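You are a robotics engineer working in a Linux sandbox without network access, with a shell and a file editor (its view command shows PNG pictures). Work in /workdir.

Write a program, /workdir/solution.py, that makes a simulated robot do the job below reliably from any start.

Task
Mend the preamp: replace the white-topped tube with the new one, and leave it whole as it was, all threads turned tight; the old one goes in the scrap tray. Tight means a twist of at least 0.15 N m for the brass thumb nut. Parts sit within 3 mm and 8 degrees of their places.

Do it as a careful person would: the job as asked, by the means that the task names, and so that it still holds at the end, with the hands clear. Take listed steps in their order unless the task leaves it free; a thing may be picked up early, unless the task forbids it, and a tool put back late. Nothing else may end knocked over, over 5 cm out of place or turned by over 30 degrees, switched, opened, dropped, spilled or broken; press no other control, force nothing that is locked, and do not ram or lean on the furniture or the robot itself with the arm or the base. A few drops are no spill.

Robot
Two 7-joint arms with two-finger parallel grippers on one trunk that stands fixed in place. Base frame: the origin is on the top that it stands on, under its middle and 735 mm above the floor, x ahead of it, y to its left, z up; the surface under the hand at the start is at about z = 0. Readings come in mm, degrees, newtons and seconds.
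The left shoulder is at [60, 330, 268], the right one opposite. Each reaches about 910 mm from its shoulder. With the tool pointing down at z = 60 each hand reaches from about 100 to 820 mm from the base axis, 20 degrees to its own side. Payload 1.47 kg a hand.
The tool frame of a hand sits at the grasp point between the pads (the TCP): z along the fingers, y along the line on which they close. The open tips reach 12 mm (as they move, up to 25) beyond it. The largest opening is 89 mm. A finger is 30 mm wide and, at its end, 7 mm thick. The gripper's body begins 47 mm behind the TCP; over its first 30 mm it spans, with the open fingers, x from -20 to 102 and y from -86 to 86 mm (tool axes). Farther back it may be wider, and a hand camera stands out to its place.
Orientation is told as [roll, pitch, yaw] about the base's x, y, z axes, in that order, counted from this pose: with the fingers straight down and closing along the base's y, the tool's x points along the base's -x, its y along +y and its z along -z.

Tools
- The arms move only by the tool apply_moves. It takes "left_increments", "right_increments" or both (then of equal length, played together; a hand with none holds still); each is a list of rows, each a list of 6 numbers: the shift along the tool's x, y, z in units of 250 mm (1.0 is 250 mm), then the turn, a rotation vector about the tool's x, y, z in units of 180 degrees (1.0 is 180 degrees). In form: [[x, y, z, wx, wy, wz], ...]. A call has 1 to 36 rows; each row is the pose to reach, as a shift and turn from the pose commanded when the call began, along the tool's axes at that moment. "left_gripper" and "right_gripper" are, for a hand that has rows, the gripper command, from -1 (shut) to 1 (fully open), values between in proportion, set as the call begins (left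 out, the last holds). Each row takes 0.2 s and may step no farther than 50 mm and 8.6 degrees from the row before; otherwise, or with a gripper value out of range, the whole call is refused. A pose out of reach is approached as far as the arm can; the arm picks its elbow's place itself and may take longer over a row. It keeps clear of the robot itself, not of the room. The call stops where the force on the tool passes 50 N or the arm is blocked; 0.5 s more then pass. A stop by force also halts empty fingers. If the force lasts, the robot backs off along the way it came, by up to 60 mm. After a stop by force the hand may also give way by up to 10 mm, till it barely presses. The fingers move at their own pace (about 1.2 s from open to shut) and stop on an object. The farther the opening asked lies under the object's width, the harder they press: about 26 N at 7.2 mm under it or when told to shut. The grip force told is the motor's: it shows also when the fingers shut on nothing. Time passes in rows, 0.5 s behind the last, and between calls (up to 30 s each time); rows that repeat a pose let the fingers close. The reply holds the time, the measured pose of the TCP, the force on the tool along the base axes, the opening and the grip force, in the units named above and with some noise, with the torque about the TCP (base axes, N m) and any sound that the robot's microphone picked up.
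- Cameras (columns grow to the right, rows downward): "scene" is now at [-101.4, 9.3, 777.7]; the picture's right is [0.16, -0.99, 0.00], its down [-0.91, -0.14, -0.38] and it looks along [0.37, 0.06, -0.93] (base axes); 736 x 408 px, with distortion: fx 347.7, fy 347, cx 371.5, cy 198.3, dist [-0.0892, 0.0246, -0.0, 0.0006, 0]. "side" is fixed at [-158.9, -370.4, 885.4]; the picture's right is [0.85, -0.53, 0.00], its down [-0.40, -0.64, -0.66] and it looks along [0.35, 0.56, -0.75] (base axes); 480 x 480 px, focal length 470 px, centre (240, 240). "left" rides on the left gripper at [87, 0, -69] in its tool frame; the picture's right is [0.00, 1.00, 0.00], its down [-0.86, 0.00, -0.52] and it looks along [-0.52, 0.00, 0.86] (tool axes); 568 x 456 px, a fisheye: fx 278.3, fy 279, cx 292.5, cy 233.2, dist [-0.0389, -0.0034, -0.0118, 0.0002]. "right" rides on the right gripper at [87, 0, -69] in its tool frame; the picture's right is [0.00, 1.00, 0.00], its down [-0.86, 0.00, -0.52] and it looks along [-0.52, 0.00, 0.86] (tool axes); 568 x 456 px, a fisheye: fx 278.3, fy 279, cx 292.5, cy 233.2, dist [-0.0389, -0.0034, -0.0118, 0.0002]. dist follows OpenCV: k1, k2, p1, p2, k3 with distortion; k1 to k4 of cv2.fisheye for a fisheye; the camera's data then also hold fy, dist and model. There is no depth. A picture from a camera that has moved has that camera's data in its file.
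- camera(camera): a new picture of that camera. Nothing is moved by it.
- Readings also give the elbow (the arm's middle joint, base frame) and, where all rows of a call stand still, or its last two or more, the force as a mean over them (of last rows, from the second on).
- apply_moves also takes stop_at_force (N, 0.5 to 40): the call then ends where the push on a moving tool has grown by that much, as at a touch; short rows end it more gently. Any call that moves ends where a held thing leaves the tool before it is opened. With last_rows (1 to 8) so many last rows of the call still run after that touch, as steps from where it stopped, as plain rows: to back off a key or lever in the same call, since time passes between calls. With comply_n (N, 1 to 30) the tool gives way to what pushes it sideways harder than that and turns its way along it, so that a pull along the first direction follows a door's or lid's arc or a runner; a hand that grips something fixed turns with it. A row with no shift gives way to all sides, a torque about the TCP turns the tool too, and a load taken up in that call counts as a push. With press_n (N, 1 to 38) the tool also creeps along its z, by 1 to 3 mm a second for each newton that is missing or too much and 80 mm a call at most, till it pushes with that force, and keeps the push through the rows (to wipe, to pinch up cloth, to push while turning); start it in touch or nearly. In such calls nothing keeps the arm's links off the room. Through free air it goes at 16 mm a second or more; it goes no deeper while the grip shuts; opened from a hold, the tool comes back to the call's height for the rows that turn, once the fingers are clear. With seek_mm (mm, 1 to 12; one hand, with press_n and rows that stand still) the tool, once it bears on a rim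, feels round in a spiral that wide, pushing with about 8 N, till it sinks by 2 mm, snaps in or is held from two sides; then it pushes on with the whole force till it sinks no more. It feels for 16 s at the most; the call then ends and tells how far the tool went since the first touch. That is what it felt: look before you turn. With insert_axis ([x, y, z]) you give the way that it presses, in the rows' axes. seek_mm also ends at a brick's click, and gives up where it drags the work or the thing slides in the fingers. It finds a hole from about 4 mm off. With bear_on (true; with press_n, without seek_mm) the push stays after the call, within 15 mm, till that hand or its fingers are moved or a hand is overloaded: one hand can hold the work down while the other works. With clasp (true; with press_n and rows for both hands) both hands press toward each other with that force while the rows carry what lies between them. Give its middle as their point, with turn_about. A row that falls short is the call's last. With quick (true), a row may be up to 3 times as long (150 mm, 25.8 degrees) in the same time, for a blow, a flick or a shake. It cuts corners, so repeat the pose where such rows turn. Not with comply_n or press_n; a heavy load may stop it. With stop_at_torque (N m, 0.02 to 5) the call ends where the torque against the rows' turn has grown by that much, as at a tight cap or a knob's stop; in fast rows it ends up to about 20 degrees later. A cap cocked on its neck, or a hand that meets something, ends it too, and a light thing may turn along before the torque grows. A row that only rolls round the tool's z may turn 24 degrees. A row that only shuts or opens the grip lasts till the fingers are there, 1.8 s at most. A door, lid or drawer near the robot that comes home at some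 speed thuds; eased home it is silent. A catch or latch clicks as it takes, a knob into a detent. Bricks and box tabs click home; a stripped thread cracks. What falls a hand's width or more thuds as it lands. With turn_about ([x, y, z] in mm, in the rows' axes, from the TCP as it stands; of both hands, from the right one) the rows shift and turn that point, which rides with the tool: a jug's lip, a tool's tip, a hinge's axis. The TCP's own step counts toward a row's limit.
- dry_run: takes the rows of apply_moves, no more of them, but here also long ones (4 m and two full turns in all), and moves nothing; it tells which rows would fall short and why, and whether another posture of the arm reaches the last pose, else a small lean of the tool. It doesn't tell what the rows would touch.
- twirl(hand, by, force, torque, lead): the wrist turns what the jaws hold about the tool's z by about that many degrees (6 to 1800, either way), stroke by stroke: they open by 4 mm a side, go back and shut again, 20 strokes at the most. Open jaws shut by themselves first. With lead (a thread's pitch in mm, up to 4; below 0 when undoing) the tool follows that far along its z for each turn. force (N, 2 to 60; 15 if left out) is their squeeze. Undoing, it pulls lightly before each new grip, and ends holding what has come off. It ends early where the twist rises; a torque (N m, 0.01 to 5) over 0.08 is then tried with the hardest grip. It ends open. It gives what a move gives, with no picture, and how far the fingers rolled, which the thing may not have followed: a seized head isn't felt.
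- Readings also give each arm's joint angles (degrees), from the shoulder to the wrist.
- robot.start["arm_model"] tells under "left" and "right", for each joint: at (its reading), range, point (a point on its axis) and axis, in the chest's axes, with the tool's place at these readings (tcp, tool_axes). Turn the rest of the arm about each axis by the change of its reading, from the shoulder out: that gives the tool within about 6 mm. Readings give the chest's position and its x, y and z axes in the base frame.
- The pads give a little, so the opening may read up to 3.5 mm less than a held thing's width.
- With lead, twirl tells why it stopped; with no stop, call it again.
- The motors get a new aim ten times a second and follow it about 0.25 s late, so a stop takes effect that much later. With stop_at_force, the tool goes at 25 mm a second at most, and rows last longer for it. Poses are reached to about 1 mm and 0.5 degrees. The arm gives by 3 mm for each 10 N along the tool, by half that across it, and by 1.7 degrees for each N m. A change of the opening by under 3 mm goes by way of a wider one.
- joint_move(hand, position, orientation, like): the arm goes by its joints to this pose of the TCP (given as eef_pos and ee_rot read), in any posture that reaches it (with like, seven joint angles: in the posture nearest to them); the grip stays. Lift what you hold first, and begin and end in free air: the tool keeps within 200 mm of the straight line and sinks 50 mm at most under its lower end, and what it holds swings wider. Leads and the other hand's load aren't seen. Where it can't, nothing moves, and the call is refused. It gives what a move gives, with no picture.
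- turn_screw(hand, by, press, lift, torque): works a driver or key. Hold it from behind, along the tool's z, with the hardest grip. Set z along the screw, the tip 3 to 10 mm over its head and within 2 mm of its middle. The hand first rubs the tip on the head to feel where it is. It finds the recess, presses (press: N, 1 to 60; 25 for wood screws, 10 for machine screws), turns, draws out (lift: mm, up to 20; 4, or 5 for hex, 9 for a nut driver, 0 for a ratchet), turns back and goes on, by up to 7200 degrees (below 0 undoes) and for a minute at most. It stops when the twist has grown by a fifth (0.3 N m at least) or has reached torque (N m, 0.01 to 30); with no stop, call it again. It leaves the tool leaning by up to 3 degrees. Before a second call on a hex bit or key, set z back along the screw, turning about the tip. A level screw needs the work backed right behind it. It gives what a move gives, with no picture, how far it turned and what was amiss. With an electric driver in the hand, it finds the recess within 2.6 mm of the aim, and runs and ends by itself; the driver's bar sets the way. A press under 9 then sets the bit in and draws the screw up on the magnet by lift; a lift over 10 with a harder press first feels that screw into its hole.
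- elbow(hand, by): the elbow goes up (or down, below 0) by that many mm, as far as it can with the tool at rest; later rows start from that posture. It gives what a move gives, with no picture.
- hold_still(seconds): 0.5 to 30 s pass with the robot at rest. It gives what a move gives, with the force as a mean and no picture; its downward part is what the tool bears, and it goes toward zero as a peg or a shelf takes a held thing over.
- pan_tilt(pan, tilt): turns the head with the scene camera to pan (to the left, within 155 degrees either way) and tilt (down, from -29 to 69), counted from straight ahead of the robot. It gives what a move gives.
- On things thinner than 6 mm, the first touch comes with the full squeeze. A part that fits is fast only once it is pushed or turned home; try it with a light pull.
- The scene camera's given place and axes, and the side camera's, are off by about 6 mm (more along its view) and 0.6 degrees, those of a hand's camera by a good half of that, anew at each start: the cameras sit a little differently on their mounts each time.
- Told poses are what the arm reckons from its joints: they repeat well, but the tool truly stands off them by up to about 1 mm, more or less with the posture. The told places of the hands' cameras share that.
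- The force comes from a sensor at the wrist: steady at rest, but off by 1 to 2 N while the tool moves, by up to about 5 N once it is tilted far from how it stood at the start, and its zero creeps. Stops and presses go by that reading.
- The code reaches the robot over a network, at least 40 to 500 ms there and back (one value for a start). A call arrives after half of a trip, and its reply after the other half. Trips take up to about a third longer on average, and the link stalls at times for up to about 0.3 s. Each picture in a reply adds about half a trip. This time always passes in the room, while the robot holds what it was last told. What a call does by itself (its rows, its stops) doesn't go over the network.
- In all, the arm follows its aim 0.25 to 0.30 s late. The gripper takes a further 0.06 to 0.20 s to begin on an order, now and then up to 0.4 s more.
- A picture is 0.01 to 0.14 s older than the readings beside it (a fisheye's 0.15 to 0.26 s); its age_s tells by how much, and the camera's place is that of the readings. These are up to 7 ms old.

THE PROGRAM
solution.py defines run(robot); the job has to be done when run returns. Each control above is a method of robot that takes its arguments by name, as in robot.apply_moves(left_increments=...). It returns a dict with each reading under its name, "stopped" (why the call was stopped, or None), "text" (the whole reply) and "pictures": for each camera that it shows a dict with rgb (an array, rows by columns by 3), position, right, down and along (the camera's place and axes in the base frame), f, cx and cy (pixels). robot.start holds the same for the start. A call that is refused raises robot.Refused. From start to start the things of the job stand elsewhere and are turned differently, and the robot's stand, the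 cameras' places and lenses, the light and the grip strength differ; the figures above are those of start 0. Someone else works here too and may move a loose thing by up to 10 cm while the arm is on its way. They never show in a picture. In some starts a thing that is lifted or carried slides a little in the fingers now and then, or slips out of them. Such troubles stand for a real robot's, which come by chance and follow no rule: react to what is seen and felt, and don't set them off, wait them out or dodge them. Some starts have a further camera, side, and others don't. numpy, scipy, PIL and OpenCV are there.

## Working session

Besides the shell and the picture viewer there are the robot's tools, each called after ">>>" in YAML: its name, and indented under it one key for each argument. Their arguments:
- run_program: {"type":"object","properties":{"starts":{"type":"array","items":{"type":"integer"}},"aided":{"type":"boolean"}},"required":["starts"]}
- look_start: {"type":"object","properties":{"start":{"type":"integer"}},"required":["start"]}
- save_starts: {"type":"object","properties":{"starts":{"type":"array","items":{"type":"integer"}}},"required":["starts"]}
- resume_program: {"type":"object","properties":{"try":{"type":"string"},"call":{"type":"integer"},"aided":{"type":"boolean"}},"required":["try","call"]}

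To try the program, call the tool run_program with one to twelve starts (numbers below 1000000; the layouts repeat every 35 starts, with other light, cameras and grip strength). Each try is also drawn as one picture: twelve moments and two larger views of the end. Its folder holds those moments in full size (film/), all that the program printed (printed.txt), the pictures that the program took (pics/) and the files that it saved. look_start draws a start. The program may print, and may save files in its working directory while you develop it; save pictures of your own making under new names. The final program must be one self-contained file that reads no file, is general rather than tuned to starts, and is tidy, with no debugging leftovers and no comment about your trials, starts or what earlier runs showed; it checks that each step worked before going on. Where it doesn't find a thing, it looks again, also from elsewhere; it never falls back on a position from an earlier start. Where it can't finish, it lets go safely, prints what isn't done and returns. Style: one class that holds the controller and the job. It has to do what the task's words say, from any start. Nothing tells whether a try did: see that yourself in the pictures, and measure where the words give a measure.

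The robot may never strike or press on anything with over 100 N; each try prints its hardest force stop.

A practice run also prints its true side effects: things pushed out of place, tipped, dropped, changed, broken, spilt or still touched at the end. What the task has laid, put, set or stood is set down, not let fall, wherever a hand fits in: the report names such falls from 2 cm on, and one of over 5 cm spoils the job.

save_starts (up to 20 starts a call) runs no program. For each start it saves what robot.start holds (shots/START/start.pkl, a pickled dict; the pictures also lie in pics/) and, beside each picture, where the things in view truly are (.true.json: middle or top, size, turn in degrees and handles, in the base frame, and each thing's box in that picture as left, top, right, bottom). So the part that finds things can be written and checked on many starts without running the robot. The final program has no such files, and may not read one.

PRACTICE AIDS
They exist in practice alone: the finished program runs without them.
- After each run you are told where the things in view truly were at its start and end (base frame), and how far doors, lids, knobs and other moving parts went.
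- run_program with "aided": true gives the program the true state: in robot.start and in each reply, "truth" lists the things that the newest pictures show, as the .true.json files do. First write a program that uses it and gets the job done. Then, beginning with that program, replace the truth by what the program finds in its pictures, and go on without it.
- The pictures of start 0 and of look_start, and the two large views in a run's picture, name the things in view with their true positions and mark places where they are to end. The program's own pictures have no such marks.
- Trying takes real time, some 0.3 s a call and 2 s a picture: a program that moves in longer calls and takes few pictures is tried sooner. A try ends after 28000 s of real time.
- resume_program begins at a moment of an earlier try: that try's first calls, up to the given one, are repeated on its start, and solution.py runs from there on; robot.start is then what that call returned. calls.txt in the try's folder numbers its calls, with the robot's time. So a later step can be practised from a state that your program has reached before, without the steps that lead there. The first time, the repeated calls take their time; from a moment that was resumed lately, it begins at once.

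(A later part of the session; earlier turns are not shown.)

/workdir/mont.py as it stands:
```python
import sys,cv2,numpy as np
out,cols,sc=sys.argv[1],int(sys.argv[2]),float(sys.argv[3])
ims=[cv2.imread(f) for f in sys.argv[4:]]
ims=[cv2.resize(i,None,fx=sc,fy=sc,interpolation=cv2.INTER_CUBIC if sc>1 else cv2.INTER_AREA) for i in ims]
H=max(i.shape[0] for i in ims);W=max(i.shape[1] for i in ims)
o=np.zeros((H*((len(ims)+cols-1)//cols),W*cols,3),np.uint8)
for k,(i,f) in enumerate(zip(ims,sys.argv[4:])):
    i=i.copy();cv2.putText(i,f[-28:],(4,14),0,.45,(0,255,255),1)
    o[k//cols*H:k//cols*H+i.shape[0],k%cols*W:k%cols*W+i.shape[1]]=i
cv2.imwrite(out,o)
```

>>> run_program:
  starts: [196,197,198,199,200,201,202,203,204,205,206,207]

```text
start 196: the program ran to its end; ended at 1274 s after 710 calls; force stops 0; side effects: none; picture: runs/062_start196/film.png
truly, at the start (base frame, mm): tube cage middle [245.0, 200.0, 81.0], turned -90.0 degrees; tube middle [245.0, 226.0, 77.0], turned -90.0 degrees; tube middle [259.0, 462.0, 37.0], turned 83.0 degrees; brass thumb nut middle [245.0, 268.0, 129.0], turned -90.0 degrees; brass thumb nut middle [245.0, 132.0, 129.0], turned -90.0 degrees; white-topped tube middle [245.0, 174.0, 77.0], turned -90.0 degrees; scrap tray top [247.0, -226.0, 4.0], turned -69.0 degrees; teal band t-shirt middle [455.0, 622.0, 36.0], its own corners (two of the hem, then the upper outer ends) [[376.0, 622.0, 2.0], [448.0, 633.0, 2.0], [502.0, 529.0, 1.0], [400.0, 705.0, 1.0]], the middle of its top edge [537.0, 609.0, 5.0], 19% lying open; preamp leaflet middle [552.0, 108.0, 133.0], turned -103.0 degrees; tube preamp middle [269.0, 200.0, 72.0], turned -90.0 degrees; preamp board middle [275.0, 200.0, 12.0],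 turned -90.0 degrees; orange band t-shirt middle [445.0, -222.0, 36.0], its own corners (two of the hem, then the upper outer ends) [[524.0, -223.0, 2.0], [452.0, -233.0, 2.0], [398.0, -130.0, 1.0], [500.0, -305.0, 1.0]], the middle of its top edge [363.0, -209.0, 5.0], 19% lying open
truly, at the end (base frame, mm): tube cage middle [244.0, 200.0, 81.0], turned -90.0 degrees; tube middle [244.0, 226.0, 77.0], turned -90.0 degrees; tube middle [245.0, 174.0, 77.0], turned -93.0 degrees; brass thumb nut middle [244.0, 268.0, 129.0], turned 125.0 degrees; brass thumb nut middle [244.0, 132.0, 129.0], turned -125.0 degrees; white-topped tube middle [248.0, -224.0, 41.0], turned -90.0 degrees; scrap tray top [247.0, -226.0, 4.0], turned -69.0 degrees; preamp leaflet middle [552.0, 108.0, 133.0], turned -103.0 degrees; orange band t-shirt middle [445.0, -222.0, 36.0], its own corners (two of the hem, then the upper outer ends) [[524.0, -223.0, 2.0], [452.0, -233.0, 2.0], [398.0, -130.0, 1.0], [500.0, -305.0, 1.0]], the middle of its top edge [363.0, -209.0, 5.0], 19% lying open; tube preamp middle [268.0, 200.0, 72.0], turned -90.0 degrees; scrap tray middle [247.0, -226.0, 14.0], turned -69.0 degrees; preamp board middle [275.0, 200.0, 12.0], turned -90.0 degrees
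The preamp is mended.

start 197: the program ran to its end; ended at 1355 s after 713 calls; force stops 0; side effects: none; picture: runs/062_start197/film.png
truly, at the start (base frame, mm): tube cage middle [245.0, 200.0, 81.0], turned -90.0 degrees; tube middle [245.0, 226.0, 77.0], turned -90.0 degrees; tube middle [244.0, 339.0, 23.0], turned -36.0 degrees; brass thumb nut middle [245.0, 268.0, 129.0], turned -90.0 degrees; brass thumb nut middle [245.0, 132.0, 129.0], turned -90.0 degrees; white-topped tube middle [245.0, 174.0, 77.0], turned -90.0 degrees; scrap tray top [257.0, -227.0, 4.0], turned -113.0 degrees; teal band t-shirt middle [455.0, 622.0, 36.0], its own corners (two of the hem, then the upper outer ends) [[376.0, 622.0, 2.0], [448.0, 633.0, 2.0], [502.0, 529.0, 1.0], [400.0, 705.0, 1.0]], the middle of its top edge [537.0, 609.0, 5.0], 19% lying open; preamp leaflet middle [503.0, 110.0, 133.0], turned -91.0 degrees; tube preamp middle [269.0, 200.0, 72.0], turned -90.0 degrees; preamp board middle [275.0, 200.0, 12.0], turned -90.0 degrees
truly, at the end (base frame, mm): tube cage middle [245.0, 200.0, 81.0], turned -90.0 degrees; tube middle [245.0, 227.0, 77.0], turned -90.0 degrees; tube middle [246.0, 175.0, 77.0], turned -90.0 degrees; brass thumb nut middle [246.0, 269.0, 129.0], turned -48.0 degrees; brass thumb nut middle [245.0, 133.0, 129.0], turned -125.0 degrees; white-topped tube middle [258.0, -226.0, 41.0], turned -90.0 degrees; scrap tray top [257.0, -227.0, 4.0], turned -113.0 degrees; preamp leaflet middle [503.0, 110.0, 133.0], turned -91.0 degrees; orange band t-shirt middle [445.0, -222.0, 36.0], its own corners (two of the hem, then the upper outer ends) [[524.0, -222.0, 2.0], [452.0, -233.0, 2.0], [398.0, -129.0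, 1.0], [500.0, -305.0, 1.0]], the middle of its top edge [363.0, -209.0, 5.0], 19% lying open; tube preamp middle [269.0, 201.0, 72.0], turned -90.0 degrees; scrap tray middle [257.0, -227.0, 14.0], turned -113.0 degrees; preamp board middle [275.0, 200.0, 12.0], turned -90.0 degrees
The preamp is mended.

start 198: the program ran to its end; ended at 1371 s after 664 calls; force stops 0; side effects: none; picture: runs/062_start198/film.png
truly, at the start (base frame, mm): tube cage middle [195.0, 150.0, 81.0], turned -90.0 degrees; tube middle [95.0, 142.0, 37.0], turned 117.0 degrees; brass thumb nut middle [195.0, 218.0, 129.0], turned -90.0 degrees; brass thumb nut middle [195.0, 82.0, 129.0], turned -90.0 degrees; scrap tray top [215.0, -288.0, 4.0], turned -84.0 degrees; teal band t-shirt middle [405.0, 572.0, 36.0], its own corners (two of the hem, then the upper outer ends) [[326.0, 572.0, 2.0], [398.0, 583.0, 2.0], [452.0, 479.0, 1.0], [350.0, 655.0, 1.0]], the middle of its top edge [487.0, 559.0, 5.0], 19% lying open; preamp leaflet middle [502.0, 63.0, 133.0], turned -73.0 degrees; tube preamp middle [219.0, 150.0, 72.0], turned -90.0 degrees; preamp board middle [225.0, 150.0, 12.0], turned -90.0 degrees
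truly, at the end (base frame, mm): tube cage middle [196.0, 149.0, 81.0], turned -90.0 degrees; tube middle [196.0, 176.0, 77.0], turned -90.0 degrees; tube middle [196.0, 124.0, 77.0], turned -94.0 degrees; brass thumb nut middle [196.0, 218.0, 129.0], turned 126.0 degrees; brass thumb nut middle [196.0, 82.0, 129.0], turned -120.0 degrees; white-topped tube middle [215.0, -285.0, 41.0], turned -90.0 degrees; scrap tray top [215.0, -288.0, 4.0], turned -84.0 degrees; preamp leaflet middle [502.0, 63.0, 133.0], turned -73.0 degrees; tube preamp middle [220.0, 150.0, 72.0], turned -90.0 degrees; orange band t-shirt middle [395.0, -272.0, 36.0], its own corners (two of the hem, then the upper outer ends) [[474.0, -273.0, 2.0], [402.0, -283.0, 2.0], [348.0, -180.0, 1.0], [450.0, -355.0, 1.0]], the middle of its top edge [313.0, -259.0, 5.0], 19% lying open; preamp board middle [225.0, 150.0, 12.0], turned -90.0 degrees
The preamp is mended.

start 199: the program ran to its end; ended at 1308 s after 723 calls; force stops 0; side effects: none; picture: runs/062_start199/film.png
truly, at the start (base frame, mm): tube cage middle [245.0, 200.0, 81.0], turned -90.0 degrees; tube middle [245.0, 226.0, 77.0], turned -90.0 degrees; tube middle [155.0, 404.0, 14.0], turned 51.0 degrees; brass thumb nut middle [245.0, 268.0, 129.0], turned -90.0 degrees; brass thumb nut middle [245.0, 132.0, 129.0], turned -90.0 degrees; white-topped tube middle [245.0, 174.0, 77.0], turned -90.0 degrees; scrap tray top [201.0, -217.0, 4.0], turned -83.0 degrees; preamp leaflet middle [520.0, 222.0, 133.0], turned -101.0 degrees; orange band t-shirt middle [445.0, -222.0, 36.0], its own corners (two of the hem, then the upper outer ends) [[524.0, -223.0, 2.0], [452.0, -233.0, 2.0], [398.0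, -130.0, 1.0], [500.0, -305.0, 1.0]], the middle of its top edge [363.0, -209.0, 5.0], 19% lying open; tube preamp middle [269.0, 200.0, 72.0], turned -90.0 degrees; teal band t-shirt middle [455.0, 622.0, 36.0], its own corners (two of the hem, then the upper outer ends) [[376.0, 622.0, 2.0], [448.0, 633.0, 2.0], [502.0, 529.0, 1.0], [400.0, 705.0, 1.0]], the middle of its top edge [537.0, 609.0, 5.0], 19% lying open; preamp board middle [275.0, 200.0, 12.0], turned -90.0 degrees
truly, at the end (base frame, mm): tube cage middle [246.0, 199.0, 81.0], turned -90.0 degrees; tube middle [246.0, 226.0, 77.0], turned -90.0 degrees; tube middle [247.0, 174.0, 77.0], turned -92.0 degrees; brass thumb nut middle [246.0, 268.0, 129.0], turned -56.0 degrees; brass thumb nut middle [246.0, 132.0, 129.0], turned -125.0 degrees; white-topped tube middle [201.0, -216.0, 41.0], turned -90.0 degrees; scrap tray top [201.0, -217.0, 4.0], turned -83.0 degrees; orange band t-shirt middle [445.0, -222.0, 36.0], its own corners (two of the hem, then the upper outer ends) [[524.0, -223.0, 2.0], [452.0, -233.0, 2.0], [398.0, -130.0, 1.0], [500.0, -305.0, 1.0]], the middle of its top edge [363.0, -209.0, 5.0], 19% lying open; preamp leaflet middle [520.0, 222.0, 133.0], turned -101.0 degrees; tube preamp middle [270.0, 200.0, 72.0], turned -90.0 degrees; scrap tray middle [201.0, -217.0, 14.0], turned -83.0 degrees; preamp board middle [275.0, 200.0, 12.0], turned -90.0 degrees
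The preamp is mended.

start 200: the program ran to its end; ended at 1494 s after 769 calls; force stops 0; side effects: none; picture: runs/062_start200/film.png
truly, at the start (base frame, mm): tube cage middle [245.0, 200.0, 81.0], turned -90.0 degrees; tube middle [245.0, 226.0, 77.0], turned -90.0 degrees; tube middle [134.0, 228.0, 37.0], turned 77.0 degrees; brass thumb nut middle [245.0, 268.0, 129.0], turned -90.0 degrees; brass thumb nut middle [245.0, 132.0, 129.0], turned -90.0 degrees; white-topped tube middle [245.0, 174.0, 77.0], turned -90.0 degrees; scrap tray top [245.0, -218.0, 4.0], turned -94.0 degrees; preamp leaflet middle [510.0, 142.0, 133.0], turned -89.0 degrees; tube preamp middle [269.0, 200.0, 72.0], turned -90.0 degrees; teal band t-shirt middle [455.0, 622.0, 36.0], its own corners (two of the hem, then the upper outer ends) [[376.0, 622.0, 2.0], [448.0, 633.0, 2.0], [502.0, 529.0, 1.0], [400.0, 705.0, 1.0]], the middle of its top edge [537.0, 609.0, 5.0], 19% lying open; preamp board middle [275.0, 200.0, 12.0], turned -90.0 degrees; orange band t-shirt middle [445.0, -222.0, 36.0], its own corners (two of the hem, then the upper outer ends) [[524.0, -222.0, 2.0], [452.0, -233.0, 2.0], [398.0, -129.0, 1.0], [500.0, -305.0, 1.0]], the middle of its top edge [363.0, -209.0, 5.0], 19% lying open
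truly, at the end (base frame, mm): tube cage middle [245.0, 199.0, 81.0], turned -90.0 degrees; tube middle [245.0, 226.0, 77.0], turned -90.0 degrees; tube middle [245.0, 174.0, 77.0], turned -88.0 degrees; brass thumb nut middle [245.0, 268.0, 129.0], turned 132.0 degrees; brass thumb nut middle [245.0, 132.0, 129.0], turned -158.0 degrees; white-topped tube middle [246.0, -217.0, 41.0], turned -90.0 degrees; scrap tray top [245.0, -218.0, 4.0], turned -94.0 degrees; preamp leaflet middle [510.0, 142.0, 133.0], turned -89.0 degrees; orange band t-shirt middle [445.0, -222.0, 36.0], its own corners (two of the hem, then the upper outer ends) [[524.0, -222.0, 2.0], [452.0, -233.0, 2.0], [398.0, -129.0, 1.0], [500.0, -305.0, 1.0]], the middle of its top edge [363.0, -209.0, 5.0], 19% lying open; tube preamp middle [269.0, 200.0, 72.0], turned -90.0 degrees; scrap tray middle [245.0, -218.0, 14.0], turned -94.0 degrees; preamp board middle [275.0, 200.0, 12.0], turned -90.0 degrees
Trying to tighten the right nut: the right nut slipped out
The preamp is mended.

start 201: the program ran to its end; ended at 1174 s after 658 calls; force stops 0; side effects: none; picture: runs/062_start201/film.png
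truly, at the start (base frame, mm): tube cage middle [245.0, 200.0, 81.0], turned -90.0 degrees; tube middle [245.0, 226.0, 77.0], turned -90.0 degrees; tube middle [272.0, 362.0, 46.0], turned 32.0 degrees; brass thumb nut middle [245.0, 268.0, 129.0], turned -90.0 degrees; brass thumb nut middle [245.0, 132.0, 129.0], turned -90.0 degrees; white-topped tube middle [245.0, 174.0, 77.0], turned -90.0 degrees; scrap tray top [280.0, -194.0, 4.0], turned -105.0 degrees; preamp leaflet middle [512.0, 179.0, 133.0], turned -88.0 degrees; tube preamp middle [269.0, 200.0, 72.0], turned -90.0 degrees; teal band t-shirt middle [455.0, 622.0, 36.0], its own corners (two of the hem, then the upper outer ends) [[376.0, 622.0, 2.0], [448.0, 633.0, 2.0], [502.0, 529.0, 1.0], [400.0, 705.0, 1.0]], the middle of its top edge [537.0, 609.0, 5.0], 19% lying open; preamp board middle [275.0, 200.0, 12.0], turned -90.0 degrees; orange band t-shirt middle [445.0, -222.0, 36.0], its own corners (two of the hem, then the upper outer ends) [[524.0, -223.0, 2.0], [452.0, -233.0, 2.0], [398.0, -130.0, 1.0], [500.0, -305.0, 1.0]], the middle of its top edge [363.0, -209.0, 5.0], 19% lying open; scrap tray middle [280.0, -194.0, 14.0], turned -105.0 degrees
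truly, at the end (base frame, mm): tube cage middle [244.0, 200.0, 81.0], turned -90.0 degrees; tube middle [245.0, 226.0, 77.0], turned -90.0 degrees; tube middle [246.0, 174.0, 77.0], turned -96.0 degrees; brass thumb nut middle [245.0, 268.0, 129.0], turned 131.0 degrees; brass thumb nut middle [245.0, 132.0, 129.0], turned -123.0 degrees; white-topped tube middle [281.0, -193.0, 41.0], turned -90.0 degrees; scrap tray top [280.0, -194.0, 4.0], turned -105.0 degrees; preamp leaflet middle [512.0, 179.0, 133.0], turned -88.0 degrees; orange band t-shirt middle [445.0, -222.0, 36.0], its own corners (two of the hem, then the upper outer ends) [[524.0, -223.0, 2.0], [452.0, -233.0, 2.0], [398.0, -130.0, 1.0], [500.0, -305.0, 1.0]], the middle of its top edge [363.0, -209.0, 5.0], 19% lying open; scrap tray middle [280.0, -194.0, 14.0], turned -105.0 degrees; tube preamp middle [269.0, 200.0, 72.0], turned -90.0 degrees; preamp board middle [275.0, 200.0, 12.0], turned -90.0 degrees
The preamp is mended.

start 202: the program ran to its end; ended at 1544 s after 729 calls; force stops 0; side effects: none; picture: runs/062_start202/film.png
truly, at the start (base frame, mm): tube cage middle [245.0, 200.0, 81.0], turned -90.0 degrees; tube middle [245.0, 226.0, 77.0], turned -90.0 degrees; tube middle [283.0, 438.0, 46.0], turned 42.0 degrees; brass thumb nut middle [245.0, 268.0, 129.0], turned -90.0 degrees; brass thumb nut middle [245.0, 132.0, 129.0], turned -90.0 degrees; white-topped tube middle [245.0, 174.0, 77.0], turned -90.0 degrees; scrap tray top [259.0, -215.0, 4.0], turned -78.0 degrees; preamp leaflet middle [494.0, 110.0, 133.0], turned -87.0 degrees; tube preamp middle [269.0, 200.0, 72.0], turned -90.0 degrees; teal band t-shirt middle [455.0,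 622.0, 36.0], its own corners (two of the hem, then the upper outer ends) [[376.0, 622.0, 2.0], [448.0, 633.0, 2.0], [502.0, 529.0, 1.0], [400.0, 705.0, 1.0]], the middle of its top edge [537.0, 609.0, 5.0], 19% lying open; preamp board middle [275.0, 200.0, 12.0], turned -90.0 degrees
truly, at the end (base frame, mm): tube cage middle [245.0, 200.0, 81.0], turned -90.0 degrees; tube middle [245.0, 226.0, 77.0], turned -90.0 degrees; tube middle [245.0, 174.0, 77.0], turned -91.0 degrees; brass thumb nut middle [245.0, 268.0, 129.0], turned -112.0 degrees; brass thumb nut middle [245.0, 132.0, 129.0], turned -126.0 degrees; white-topped tube middle [260.0, -214.0, 41.0], turned -90.0 degrees; scrap tray top [259.0, -215.0, 4.0], turned -78.0 degrees; preamp leaflet middle [494.0, 110.0, 133.0], turned -87.0 degrees; orange band t-shirt middle [445.0, -222.0, 36.0], its own corners (two of the hem, then the upper outer ends) [[524.0, -222.0, 2.0], [452.0, -233.0, 2.0], [398.0, -129.0, 1.0], [500.0, -305.0, 1.0]], the middle of its top edge [363.0, -209.0, 5.0], 19% lying open; scrap tray middle [259.0, -215.0, 14.0], turned -78.0 degrees; tube preamp middle [269.0, 200.0, 72.0], turned -90.0 degrees; preamp board middle [275.0, 200.0, 12.0], turned -90.0 degrees
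Trying to tighten the left nut: the fingers missed the left nut
The preamp is mended.

start 203: the program ran to its end; ended at 1241 s after 674 calls; force stops 0; side effects: none; picture: runs/062_start203/film.png
truly, at the start (base frame, mm): tube cage middle [245.0, 200.0, 81.0], turned -90.0 degrees; tube middle [245.0, 226.0, 77.0], turned -90.0 degrees; tube middle [267.0, 415.0, 46.0], turned 148.0 degrees; brass thumb nut middle [245.0, 268.0, 129.0], turned -90.0 degrees; brass thumb nut middle [245.0, 132.0, 129.0], turned -90.0 degrees; white-topped tube middle [245.0, 174.0, 77.0], turned -90.0 degrees; scrap tray top [278.0, -228.0, 4.0], turned -98.0 degrees; preamp leaflet middle [505.0, 210.0, 133.0], turned -89.0 degrees; orange band t-shirt middle [445.0, -222.0, 36.0], its own corners (two of the hem, then the upper outer ends) [[524.0, -223.0, 2.0], [452.0, -233.0, 2.0], [398.0, -130.0, 1.0], [500.0, -305.0, 1.0]], the middle of its top edge [363.0, -209.0, 5.0], 19% lying open; teal band t-shirt middle [455.0, 622.0, 36.0], its own corners (two of the hem, then the upper outer ends) [[376.0, 622.0, 2.0], [448.0, 633.0, 2.0], [502.0, 529.0, 1.0], [400.0, 705.0, 1.0]], the middle of its top edge [537.0, 609.0, 5.0], 19% lying open; tube preamp middle [269.0, 200.0, 72.0], turned -90.0 degrees; preamp board middle [275.0, 200.0, 12.0], turned -90.0 degrees
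truly, at the end (base frame, mm): tube cage middle [245.0, 200.0, 81.0], turned -90.0 degrees; tube middle [245.0, 226.0, 77.0], turned -90.0 degrees; tube middle [244.0, 174.0, 77.0], turned -88.0 degrees; brass thumb nut middle [245.0, 268.0, 129.0], turned 132.0 degrees; brass thumb nut middle [245.0, 132.0, 129.0], turned -123.0 degrees; white-topped tube middle [278.0, -226.0, 41.0], turned -90.0 degrees; scrap tray top [278.0, -228.0, 4.0], turned -98.0 degrees; orange band t-shirt middle [445.0, -222.0, 36.0], its own corners (two of the hem, then the upper outer ends) [[524.0, -223.0, 2.0], [452.0, -233.0, 2.0], [398.0, -130.0, 1.0], [500.0, -305.0, 1.0]], the middle of its top edge [363.0, -209.0, 5.0], 19% lying open; preamp leaflet middle [505.0, 210.0, 133.0], turned -89.0 degrees; tube preamp middle [269.0, 200.0, 72.0], turned -90.0 degrees; scrap tray middle [278.0, -228.0, 14.0], turned -98.0 degrees; preamp board middle [275.0, 200.0, 12.0], turned -90.0 degrees
The preamp is mended.

start 204: the program ran to its end; ended at 1386 s after 718 calls; force stops 0; side effects: none; picture: runs/062_start204/film.png
truly, at the start (base frame, mm): tube cage middle [245.0, 200.0, 81.0], turned -90.0 degrees; tube middle [245.0, 226.0, 77.0], turned -90.0 degrees; tube middle [341.0, 331.0, 36.0], turned -31.0 degrees; brass thumb nut middle [245.0, 268.0, 129.0], turned -90.0 degrees; brass thumb nut middle [245.0, 132.0, 129.0], turned -90.0 degrees; white-topped tube middle [245.0, 174.0, 77.0], turned -90.0 degrees; scrap tray top [222.0, -244.0, 4.0], turned -68.0 degrees; preamp leaflet middle [556.0, 114.0, 133.0], turned -78.0 degrees; tube preamp middle [269.0, 200.0, 72.0], turned -90.0 degrees; preamp board middle [275.0, 200.0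, 12.0], turned -90.0 degrees; orange band t-shirt middle [445.0, -222.0, 36.0], its own corners (two of the hem, then the upper outer ends) [[524.0, -222.0, 2.0], [452.0, -233.0, 2.0], [398.0, -129.0, 1.0], [500.0, -305.0, 1.0]], the middle of its top edge [363.0, -209.0, 5.0], 19% lying open; teal band t-shirt middle [455.0, 622.0, 36.0], its own corners (two of the hem, then the upper outer ends) [[376.0, 622.0, 2.0], [448.0, 633.0, 2.0], [502.0, 529.0, 1.0], [400.0, 705.0, 1.0]], the middle of its top edge [537.0, 609.0, 5.0], 19% lying open
truly, at the end (base frame, mm): tube cage middle [243.0, 199.0, 81.0], turned -90.0 degrees; tube middle [244.0, 225.0, 77.0], turned -90.0 degrees; tube middle [244.0, 173.0, 77.0], turned -92.0 degrees; brass thumb nut middle [244.0, 267.0, 129.0], turned 127.0 degrees; brass thumb nut middle [244.0, 131.0, 129.0], turned -127.0 degrees; white-topped tube middle [225.0, -247.0, 41.0], turned -90.0 degrees; scrap tray top [222.0, -244.0, 4.0], turned -68.0 degrees; preamp leaflet middle [556.0, 114.0, 133.0], turned -78.0 degrees; orange band t-shirt middle [445.0, -222.0, 36.0], its own corners (two of the hem, then the upper outer ends) [[524.0, -222.0, 2.0], [452.0, -233.0, 2.0], [398.0, -129.0, 1.0], [500.0, -305.0, 1.0]], the middle of its top edge [363.0, -209.0, 5.0], 19% lying open; tube preamp middle [268.0, 199.0, 72.0], turned -90.0 degrees; preamp board middle [275.0, 200.0, 12.0], turned -90.0 degrees; scrap tray middle [222.0, -244.0, 14.0], turned -68.0 degrees
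The preamp is mended.

start 205: the program ran to its end; ended at 1337 s after 762 calls; force stops 0; side effects: none; picture: runs/062_start205/film.png
truly, at the start (base frame, mm): tube cage middle [245.0, 200.0, 81.0], turned -90.0 degrees; tube middle [245.0, 226.0, 77.0], turned -90.0 degrees; tube middle [136.0, 195.0, 37.0], turned 152.0 degrees; brass thumb nut middle [245.0, 268.0, 129.0], turned -90.0 degrees; brass thumb nut middle [245.0, 132.0, 129.0], turned -90.0 degrees; white-topped tube middle [245.0, 174.0, 77.0], turned -90.0 degrees; scrap tray top [254.0, -242.0, 4.0], turned -101.0 degrees; preamp leaflet middle [536.0, 123.0, 133.0], turned -86.0 degrees; teal band t-shirt middle [455.0, 622.0, 36.0], its own corners (two of the hem, then the upper outer ends) [[376.0, 622.0, 2.0], [448.0, 633.0, 2.0], [502.0, 529.0, 1.0], [400.0, 705.0, 1.0]], the middle of its top edge [537.0, 609.0, 5.0], 19% lying open; orange band t-shirt middle [445.0, -222.0, 36.0], its own corners (two of the hem, then the upper outer ends) [[524.0, -223.0, 2.0], [452.0, -233.0, 2.0], [398.0, -130.0, 1.0], [500.0, -305.0, 1.0]], the middle of its top edge [363.0, -209.0, 5.0], 19% lying open; tube preamp middle [269.0, 200.0, 72.0], turned -90.0 degrees; preamp board middle [275.0, 200.0, 12.0], turned -90.0 degrees
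truly, at the end (base frame, mm): tube cage middle [245.0, 199.0, 81.0], turned -90.0 degrees; tube middle [245.0, 226.0, 77.0], turned -90.0 degrees; tube middle [245.0, 174.0, 77.0], turned -86.0 degrees; brass thumb nut middle [245.0, 268.0, 129.0], turned -49.0 degrees; brass thumb nut middle [245.0, 132.0, 129.0], turned -125.0 degrees; white-topped tube middle [254.0, -241.0, 41.0], turned -90.0 degrees; scrap tray top [254.0, -242.0, 4.0], turned -101.0 degrees; preamp leaflet middle [536.0, 123.0, 133.0], turned -86.0 degrees; orange band t-shirt middle [445.0, -222.0, 36.0], its own corners (two of the hem, then the upper outer ends) [[524.0, -223.0, 2.0], [452.0, -233.0, 2.0], [398.0, -130.0, 1.0], [500.0, -305.0, 1.0]], the middle of its top edge [363.0, -209.0, 5.0], 19% lying open; tube preamp middle [269.0, 200.0, 72.0], turned -90.0 degrees; scrap tray middle [254.0, -242.0, 14.0], turned -101.0 degrees; preamp board middle [275.0, 200.0, 12.0], turned -90.0 degrees
Trying to put the cage back: the cage slipped out
The preamp is mended.

start 206: the program ran to its end; ended at 1333 s after 691 calls; force stops 0; side effects: none; picture: runs/062_start206/film.png
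truly, at the start (base frame, mm): tube cage middle [245.0, 200.0, 81.0], turned -90.0 degrees; tube middle [245.0, 226.0, 77.0], turned -90.0 degrees; tube middle [314.0, 334.0, 46.0], turned 84.0 degrees; brass thumb nut middle [245.0, 268.0, 129.0], turned -90.0 degrees; brass thumb nut middle [245.0, 132.0, 129.0], turned -90.0 degrees; white-topped tube middle [245.0, 174.0, 77.0], turned -90.0 degrees; scrap tray top [233.0, -245.0, 4.0], turned -105.0 degrees; preamp leaflet middle [535.0, 161.0, 133.0], turned -85.0 degrees; tube preamp middle [269.0, 200.0, 72.0], turned -90.0 degrees; teal band t-shirt middle [455.0, 622.0, 36.0], its own corners (two of the hem, then the upper outer ends) [[376.0, 622.0, 2.0], [448.0, 633.0, 2.0], [502.0, 529.0, 1.0], [400.0, 705.0, 1.0]], the middle of its top edge [537.0, 609.0, 5.0], 19% lying open; preamp board middle [275.0, 200.0, 12.0], turned -90.0 degrees
truly, at the end (base frame, mm): tube cage middle [244.0, 200.0, 81.0], turned -90.0 degrees; tube middle [245.0, 226.0, 77.0], turned -90.0 degrees; tube middle [244.0, 174.0, 77.0], turned -88.0 degrees; brass thumb nut middle [245.0, 268.0, 129.0], turned 126.0 degrees; brass thumb nut middle [245.0, 132.0, 129.0], turned -125.0 degrees; white-topped tube middle [233.0, -243.0, 41.0], turned -90.0 degrees; scrap tray top [233.0, -245.0, 4.0], turned -105.0 degrees; preamp leaflet middle [535.0, 161.0, 133.0], turned -85.0 degrees; orange band t-shirt middle [445.0, -222.0, 36.0], its own corners (two of the hem, then the upper outer ends) [[524.0, -223.0, 2.0], [452.0, -233.0, 2.0], [398.0, -130.0, 1.0], [500.0, -305.0, 1.0]], the middle of its top edge [363.0, -209.0, 5.0], 19% lying open; tube preamp middle [269.0, 200.0, 72.0], turned -90.0 degrees; scrap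 tray middle [233.0, -245.0, 14.0], turned -105.0 degrees; preamp board middle [275.0, 200.0, 12.0], turned -90.0 degrees
The preamp is mended.

start 207: the program ran to its end; ended at 1267 s after 664 calls; force stops 0; side effects: none; picture: runs/062_start207/film.png
truly, at the start (base frame, mm): tube cage middle [245.0, 200.0, 81.0], turned -90.0 degrees; tube middle [245.0, 226.0, 77.0], turned -90.0 degrees; tube middle [281.0, 451.0, 37.0], turned -77.0 degrees; brass thumb nut middle [245.0, 268.0, 129.0], turned -90.0 degrees; brass thumb nut middle [245.0, 132.0, 129.0], turned -90.0 degrees; white-topped tube middle [245.0, 174.0, 77.0], turned -90.0 degrees; scrap tray top [200.0, -239.0, 4.0], turned -109.0 degrees; tube preamp middle [269.0, 200.0, 72.0], turned -90.0 degrees; preamp leaflet middle [554.0, 138.0, 133.0], turned -99.0 degrees; preamp board middle [275.0, 200.0, 12.0], turned -90.0 degrees; teal band t-shirt middle [455.0, 622.0, 36.0], its own corners (two of the hem, then the upper outer ends) [[376.0, 622.0, 2.0], [448.0, 633.0, 2.0], [502.0, 529.0, 1.0], [400.0, 705.0, 1.0]], the middle of its top edge [537.0, 609.0, 5.0], 19% lying open
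truly, at the end (base frame, mm): tube cage middle [244.0, 200.0, 81.0], turned -90.0 degrees; tube middle [245.0, 227.0, 77.0], turned -90.0 degrees; tube middle [245.0, 175.0, 77.0], turned -92.0 degrees; brass thumb nut middle [245.0, 269.0, 129.0], turned 125.0 degrees; brass thumb nut middle [245.0, 133.0, 129.0], turned -125.0 degrees; white-topped tube middle [201.0, -239.0, 41.0], turned -90.0 degrees; scrap tray top [200.0, -239.0, 4.0], turned -109.0 degrees; preamp leaflet middle [554.0, 138.0, 133.0], turned -99.0 degrees; orange band t-shirt middle [445.0, -222.0, 36.0], its own corners (two of the hem, then the upper outer ends) [[524.0, -223.0, 2.0], [452.0, -233.0, 2.0], [398.0, -130.0, 1.0], [500.0, -305.0, 1.0]], the middle of its top edge [363.0, -209.0, 5.0], 19% lying open; tube preamp middle [269.0, 201.0, 72.0], turned -90.0 degrees; preamp board middle [275.0, 200.0, 12.0], turned -90.0 degrees; scrap tray middle [200.0, -239.0, 14.0], turned -109.0 degrees
The preamp is mended.
```

```bash
cd /workdir; for s in 200 202 205; do ls runs/062_start$s/pics/*.png | wc -l; ls runs/062_start$s/pics/*.png | xargs -n1 basename | tail -45 | tr '\n' ' '; echo; grep -n twirl runs/062_start$s/calls.txt | tr '\n' ' '; echo; done; python3 - <<'E'
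import cv2,numpy as np
ims=[cv2.imread(f'/workdir/runs/062_start{s}/film.png')[600:] for s in (200,202,205)]
cv2.imwrite('/workdir/v/ends.png',np.vstack(ims))
E
```

```text
89
398_right.png 420_right.png 424_right.png 428_right.png 432_right.png 447_right.png 451_right.png 455_right.png 459_right.png 463_right.png 467_right.png 471_right.png 476_right.png 482_right.png 490_right.png 509_right.png 513_right.png 517_right.png 521_right.png 527_right.png 532_right.png 546_right.png 550_right.png 556_right.png 561_right.png 576_right.png 581_right.png 586_right.png 591_right.png 609_right.png 614_right.png 678_right.png 683_right.png 688_right.png 692_right.png 697_right.png 704_right.png 720_right.png 725_right.png 789_right.png 794_right.png 798_right.png 804_right.png 815_right.png 820_right.png 
616:616 1177.6 s twirl 724:724 1402.5 s twirl 748:748 1448.5 s twirl 764:764 1485.4 s twirl 
81
369_right.png 376_right.png 398_right.png 402_right.png 406_right.png 411_right.png 425_right.png 429_right.png 433_right.png 438_right.png 442_right.png 446_right.png 450_right.png 454_right.png 459_right.png 468_right.png 487_right.png 491_right.png 495_right.png 500_right.png 505_right.png 510_right.png 527_right.png 532_right.png 597_right.png 602_right.png 607_right.png 611_right.png 616_right.png 623_right.png 634_right.png 638_right.png 643_right.png 648_right.png 652_right.png 657_right.png 663_right.png 681_right.png 686_right.png 750_right.png 755_right.png 759_right.png 764_right.png 775_right.png 780_right.png 
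536:536 1124.2 s twirl 684:684 1447.5 s twirl 708:708 1495.9 s twirl 724:724 1535.5 s twirl 
87
411_right.png 415_right.png 420_right.png 424_right.png 438_right.png 443_right.png 447_right.png 451_right.png 465_right.png 470_right.png 474_right.png 478_right.png 482_right.png 486_right.png 490_right.png 494_right.png 500_right.png 515_right.png 519_right.png 523_right.png 527_right.png 533_right.png 541_right.png 560_right.png 564_right.png 568_right.png 572_right.png 577_right.png 582_right.png 600_right.png 605_right.png 669_right.png 675_right.png 680_right.png 684_right.png 689_right.png 695_right.png 712_right.png 717_right.png 781_right.png 786_right.png 790_right.png 795_right.png 806_right.png 811_right.png 
609:609 1059.1 s twirl 717:717 1253.8 s twirl 741:741 1296.4 s twirl 757:757 1329.3 s twirl 
```

View /workdir/v/ends.png

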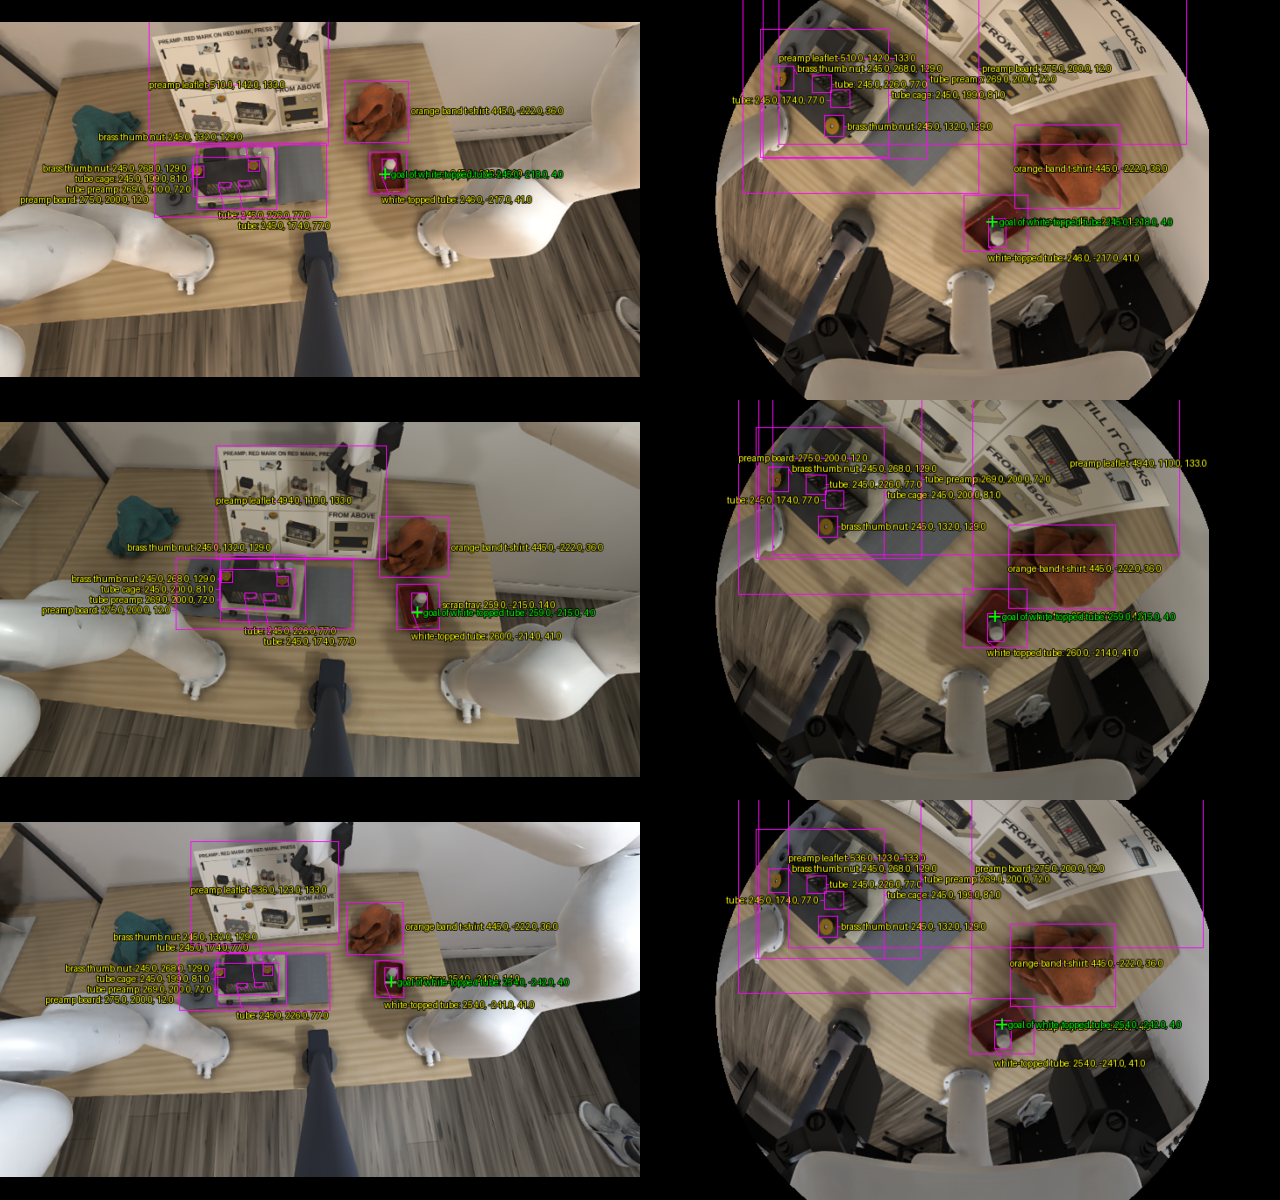

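```bash
cd /workdir && A=runs/062_start200/pics; B=runs/062_start202/pics; C=runs/062_start205/pics; python3 mont.py v/m062.png 4 0.6 $A/527_right.png $A/532_right.png $A/546_right.png $A/556_right.png $B/616_right.png $B/623_right.png $B/634_right.png $B/643_right.png $C/494_right.png $C/500_right.png $C/515_right.png $C/527_right.png
```

```text
(no output)
```

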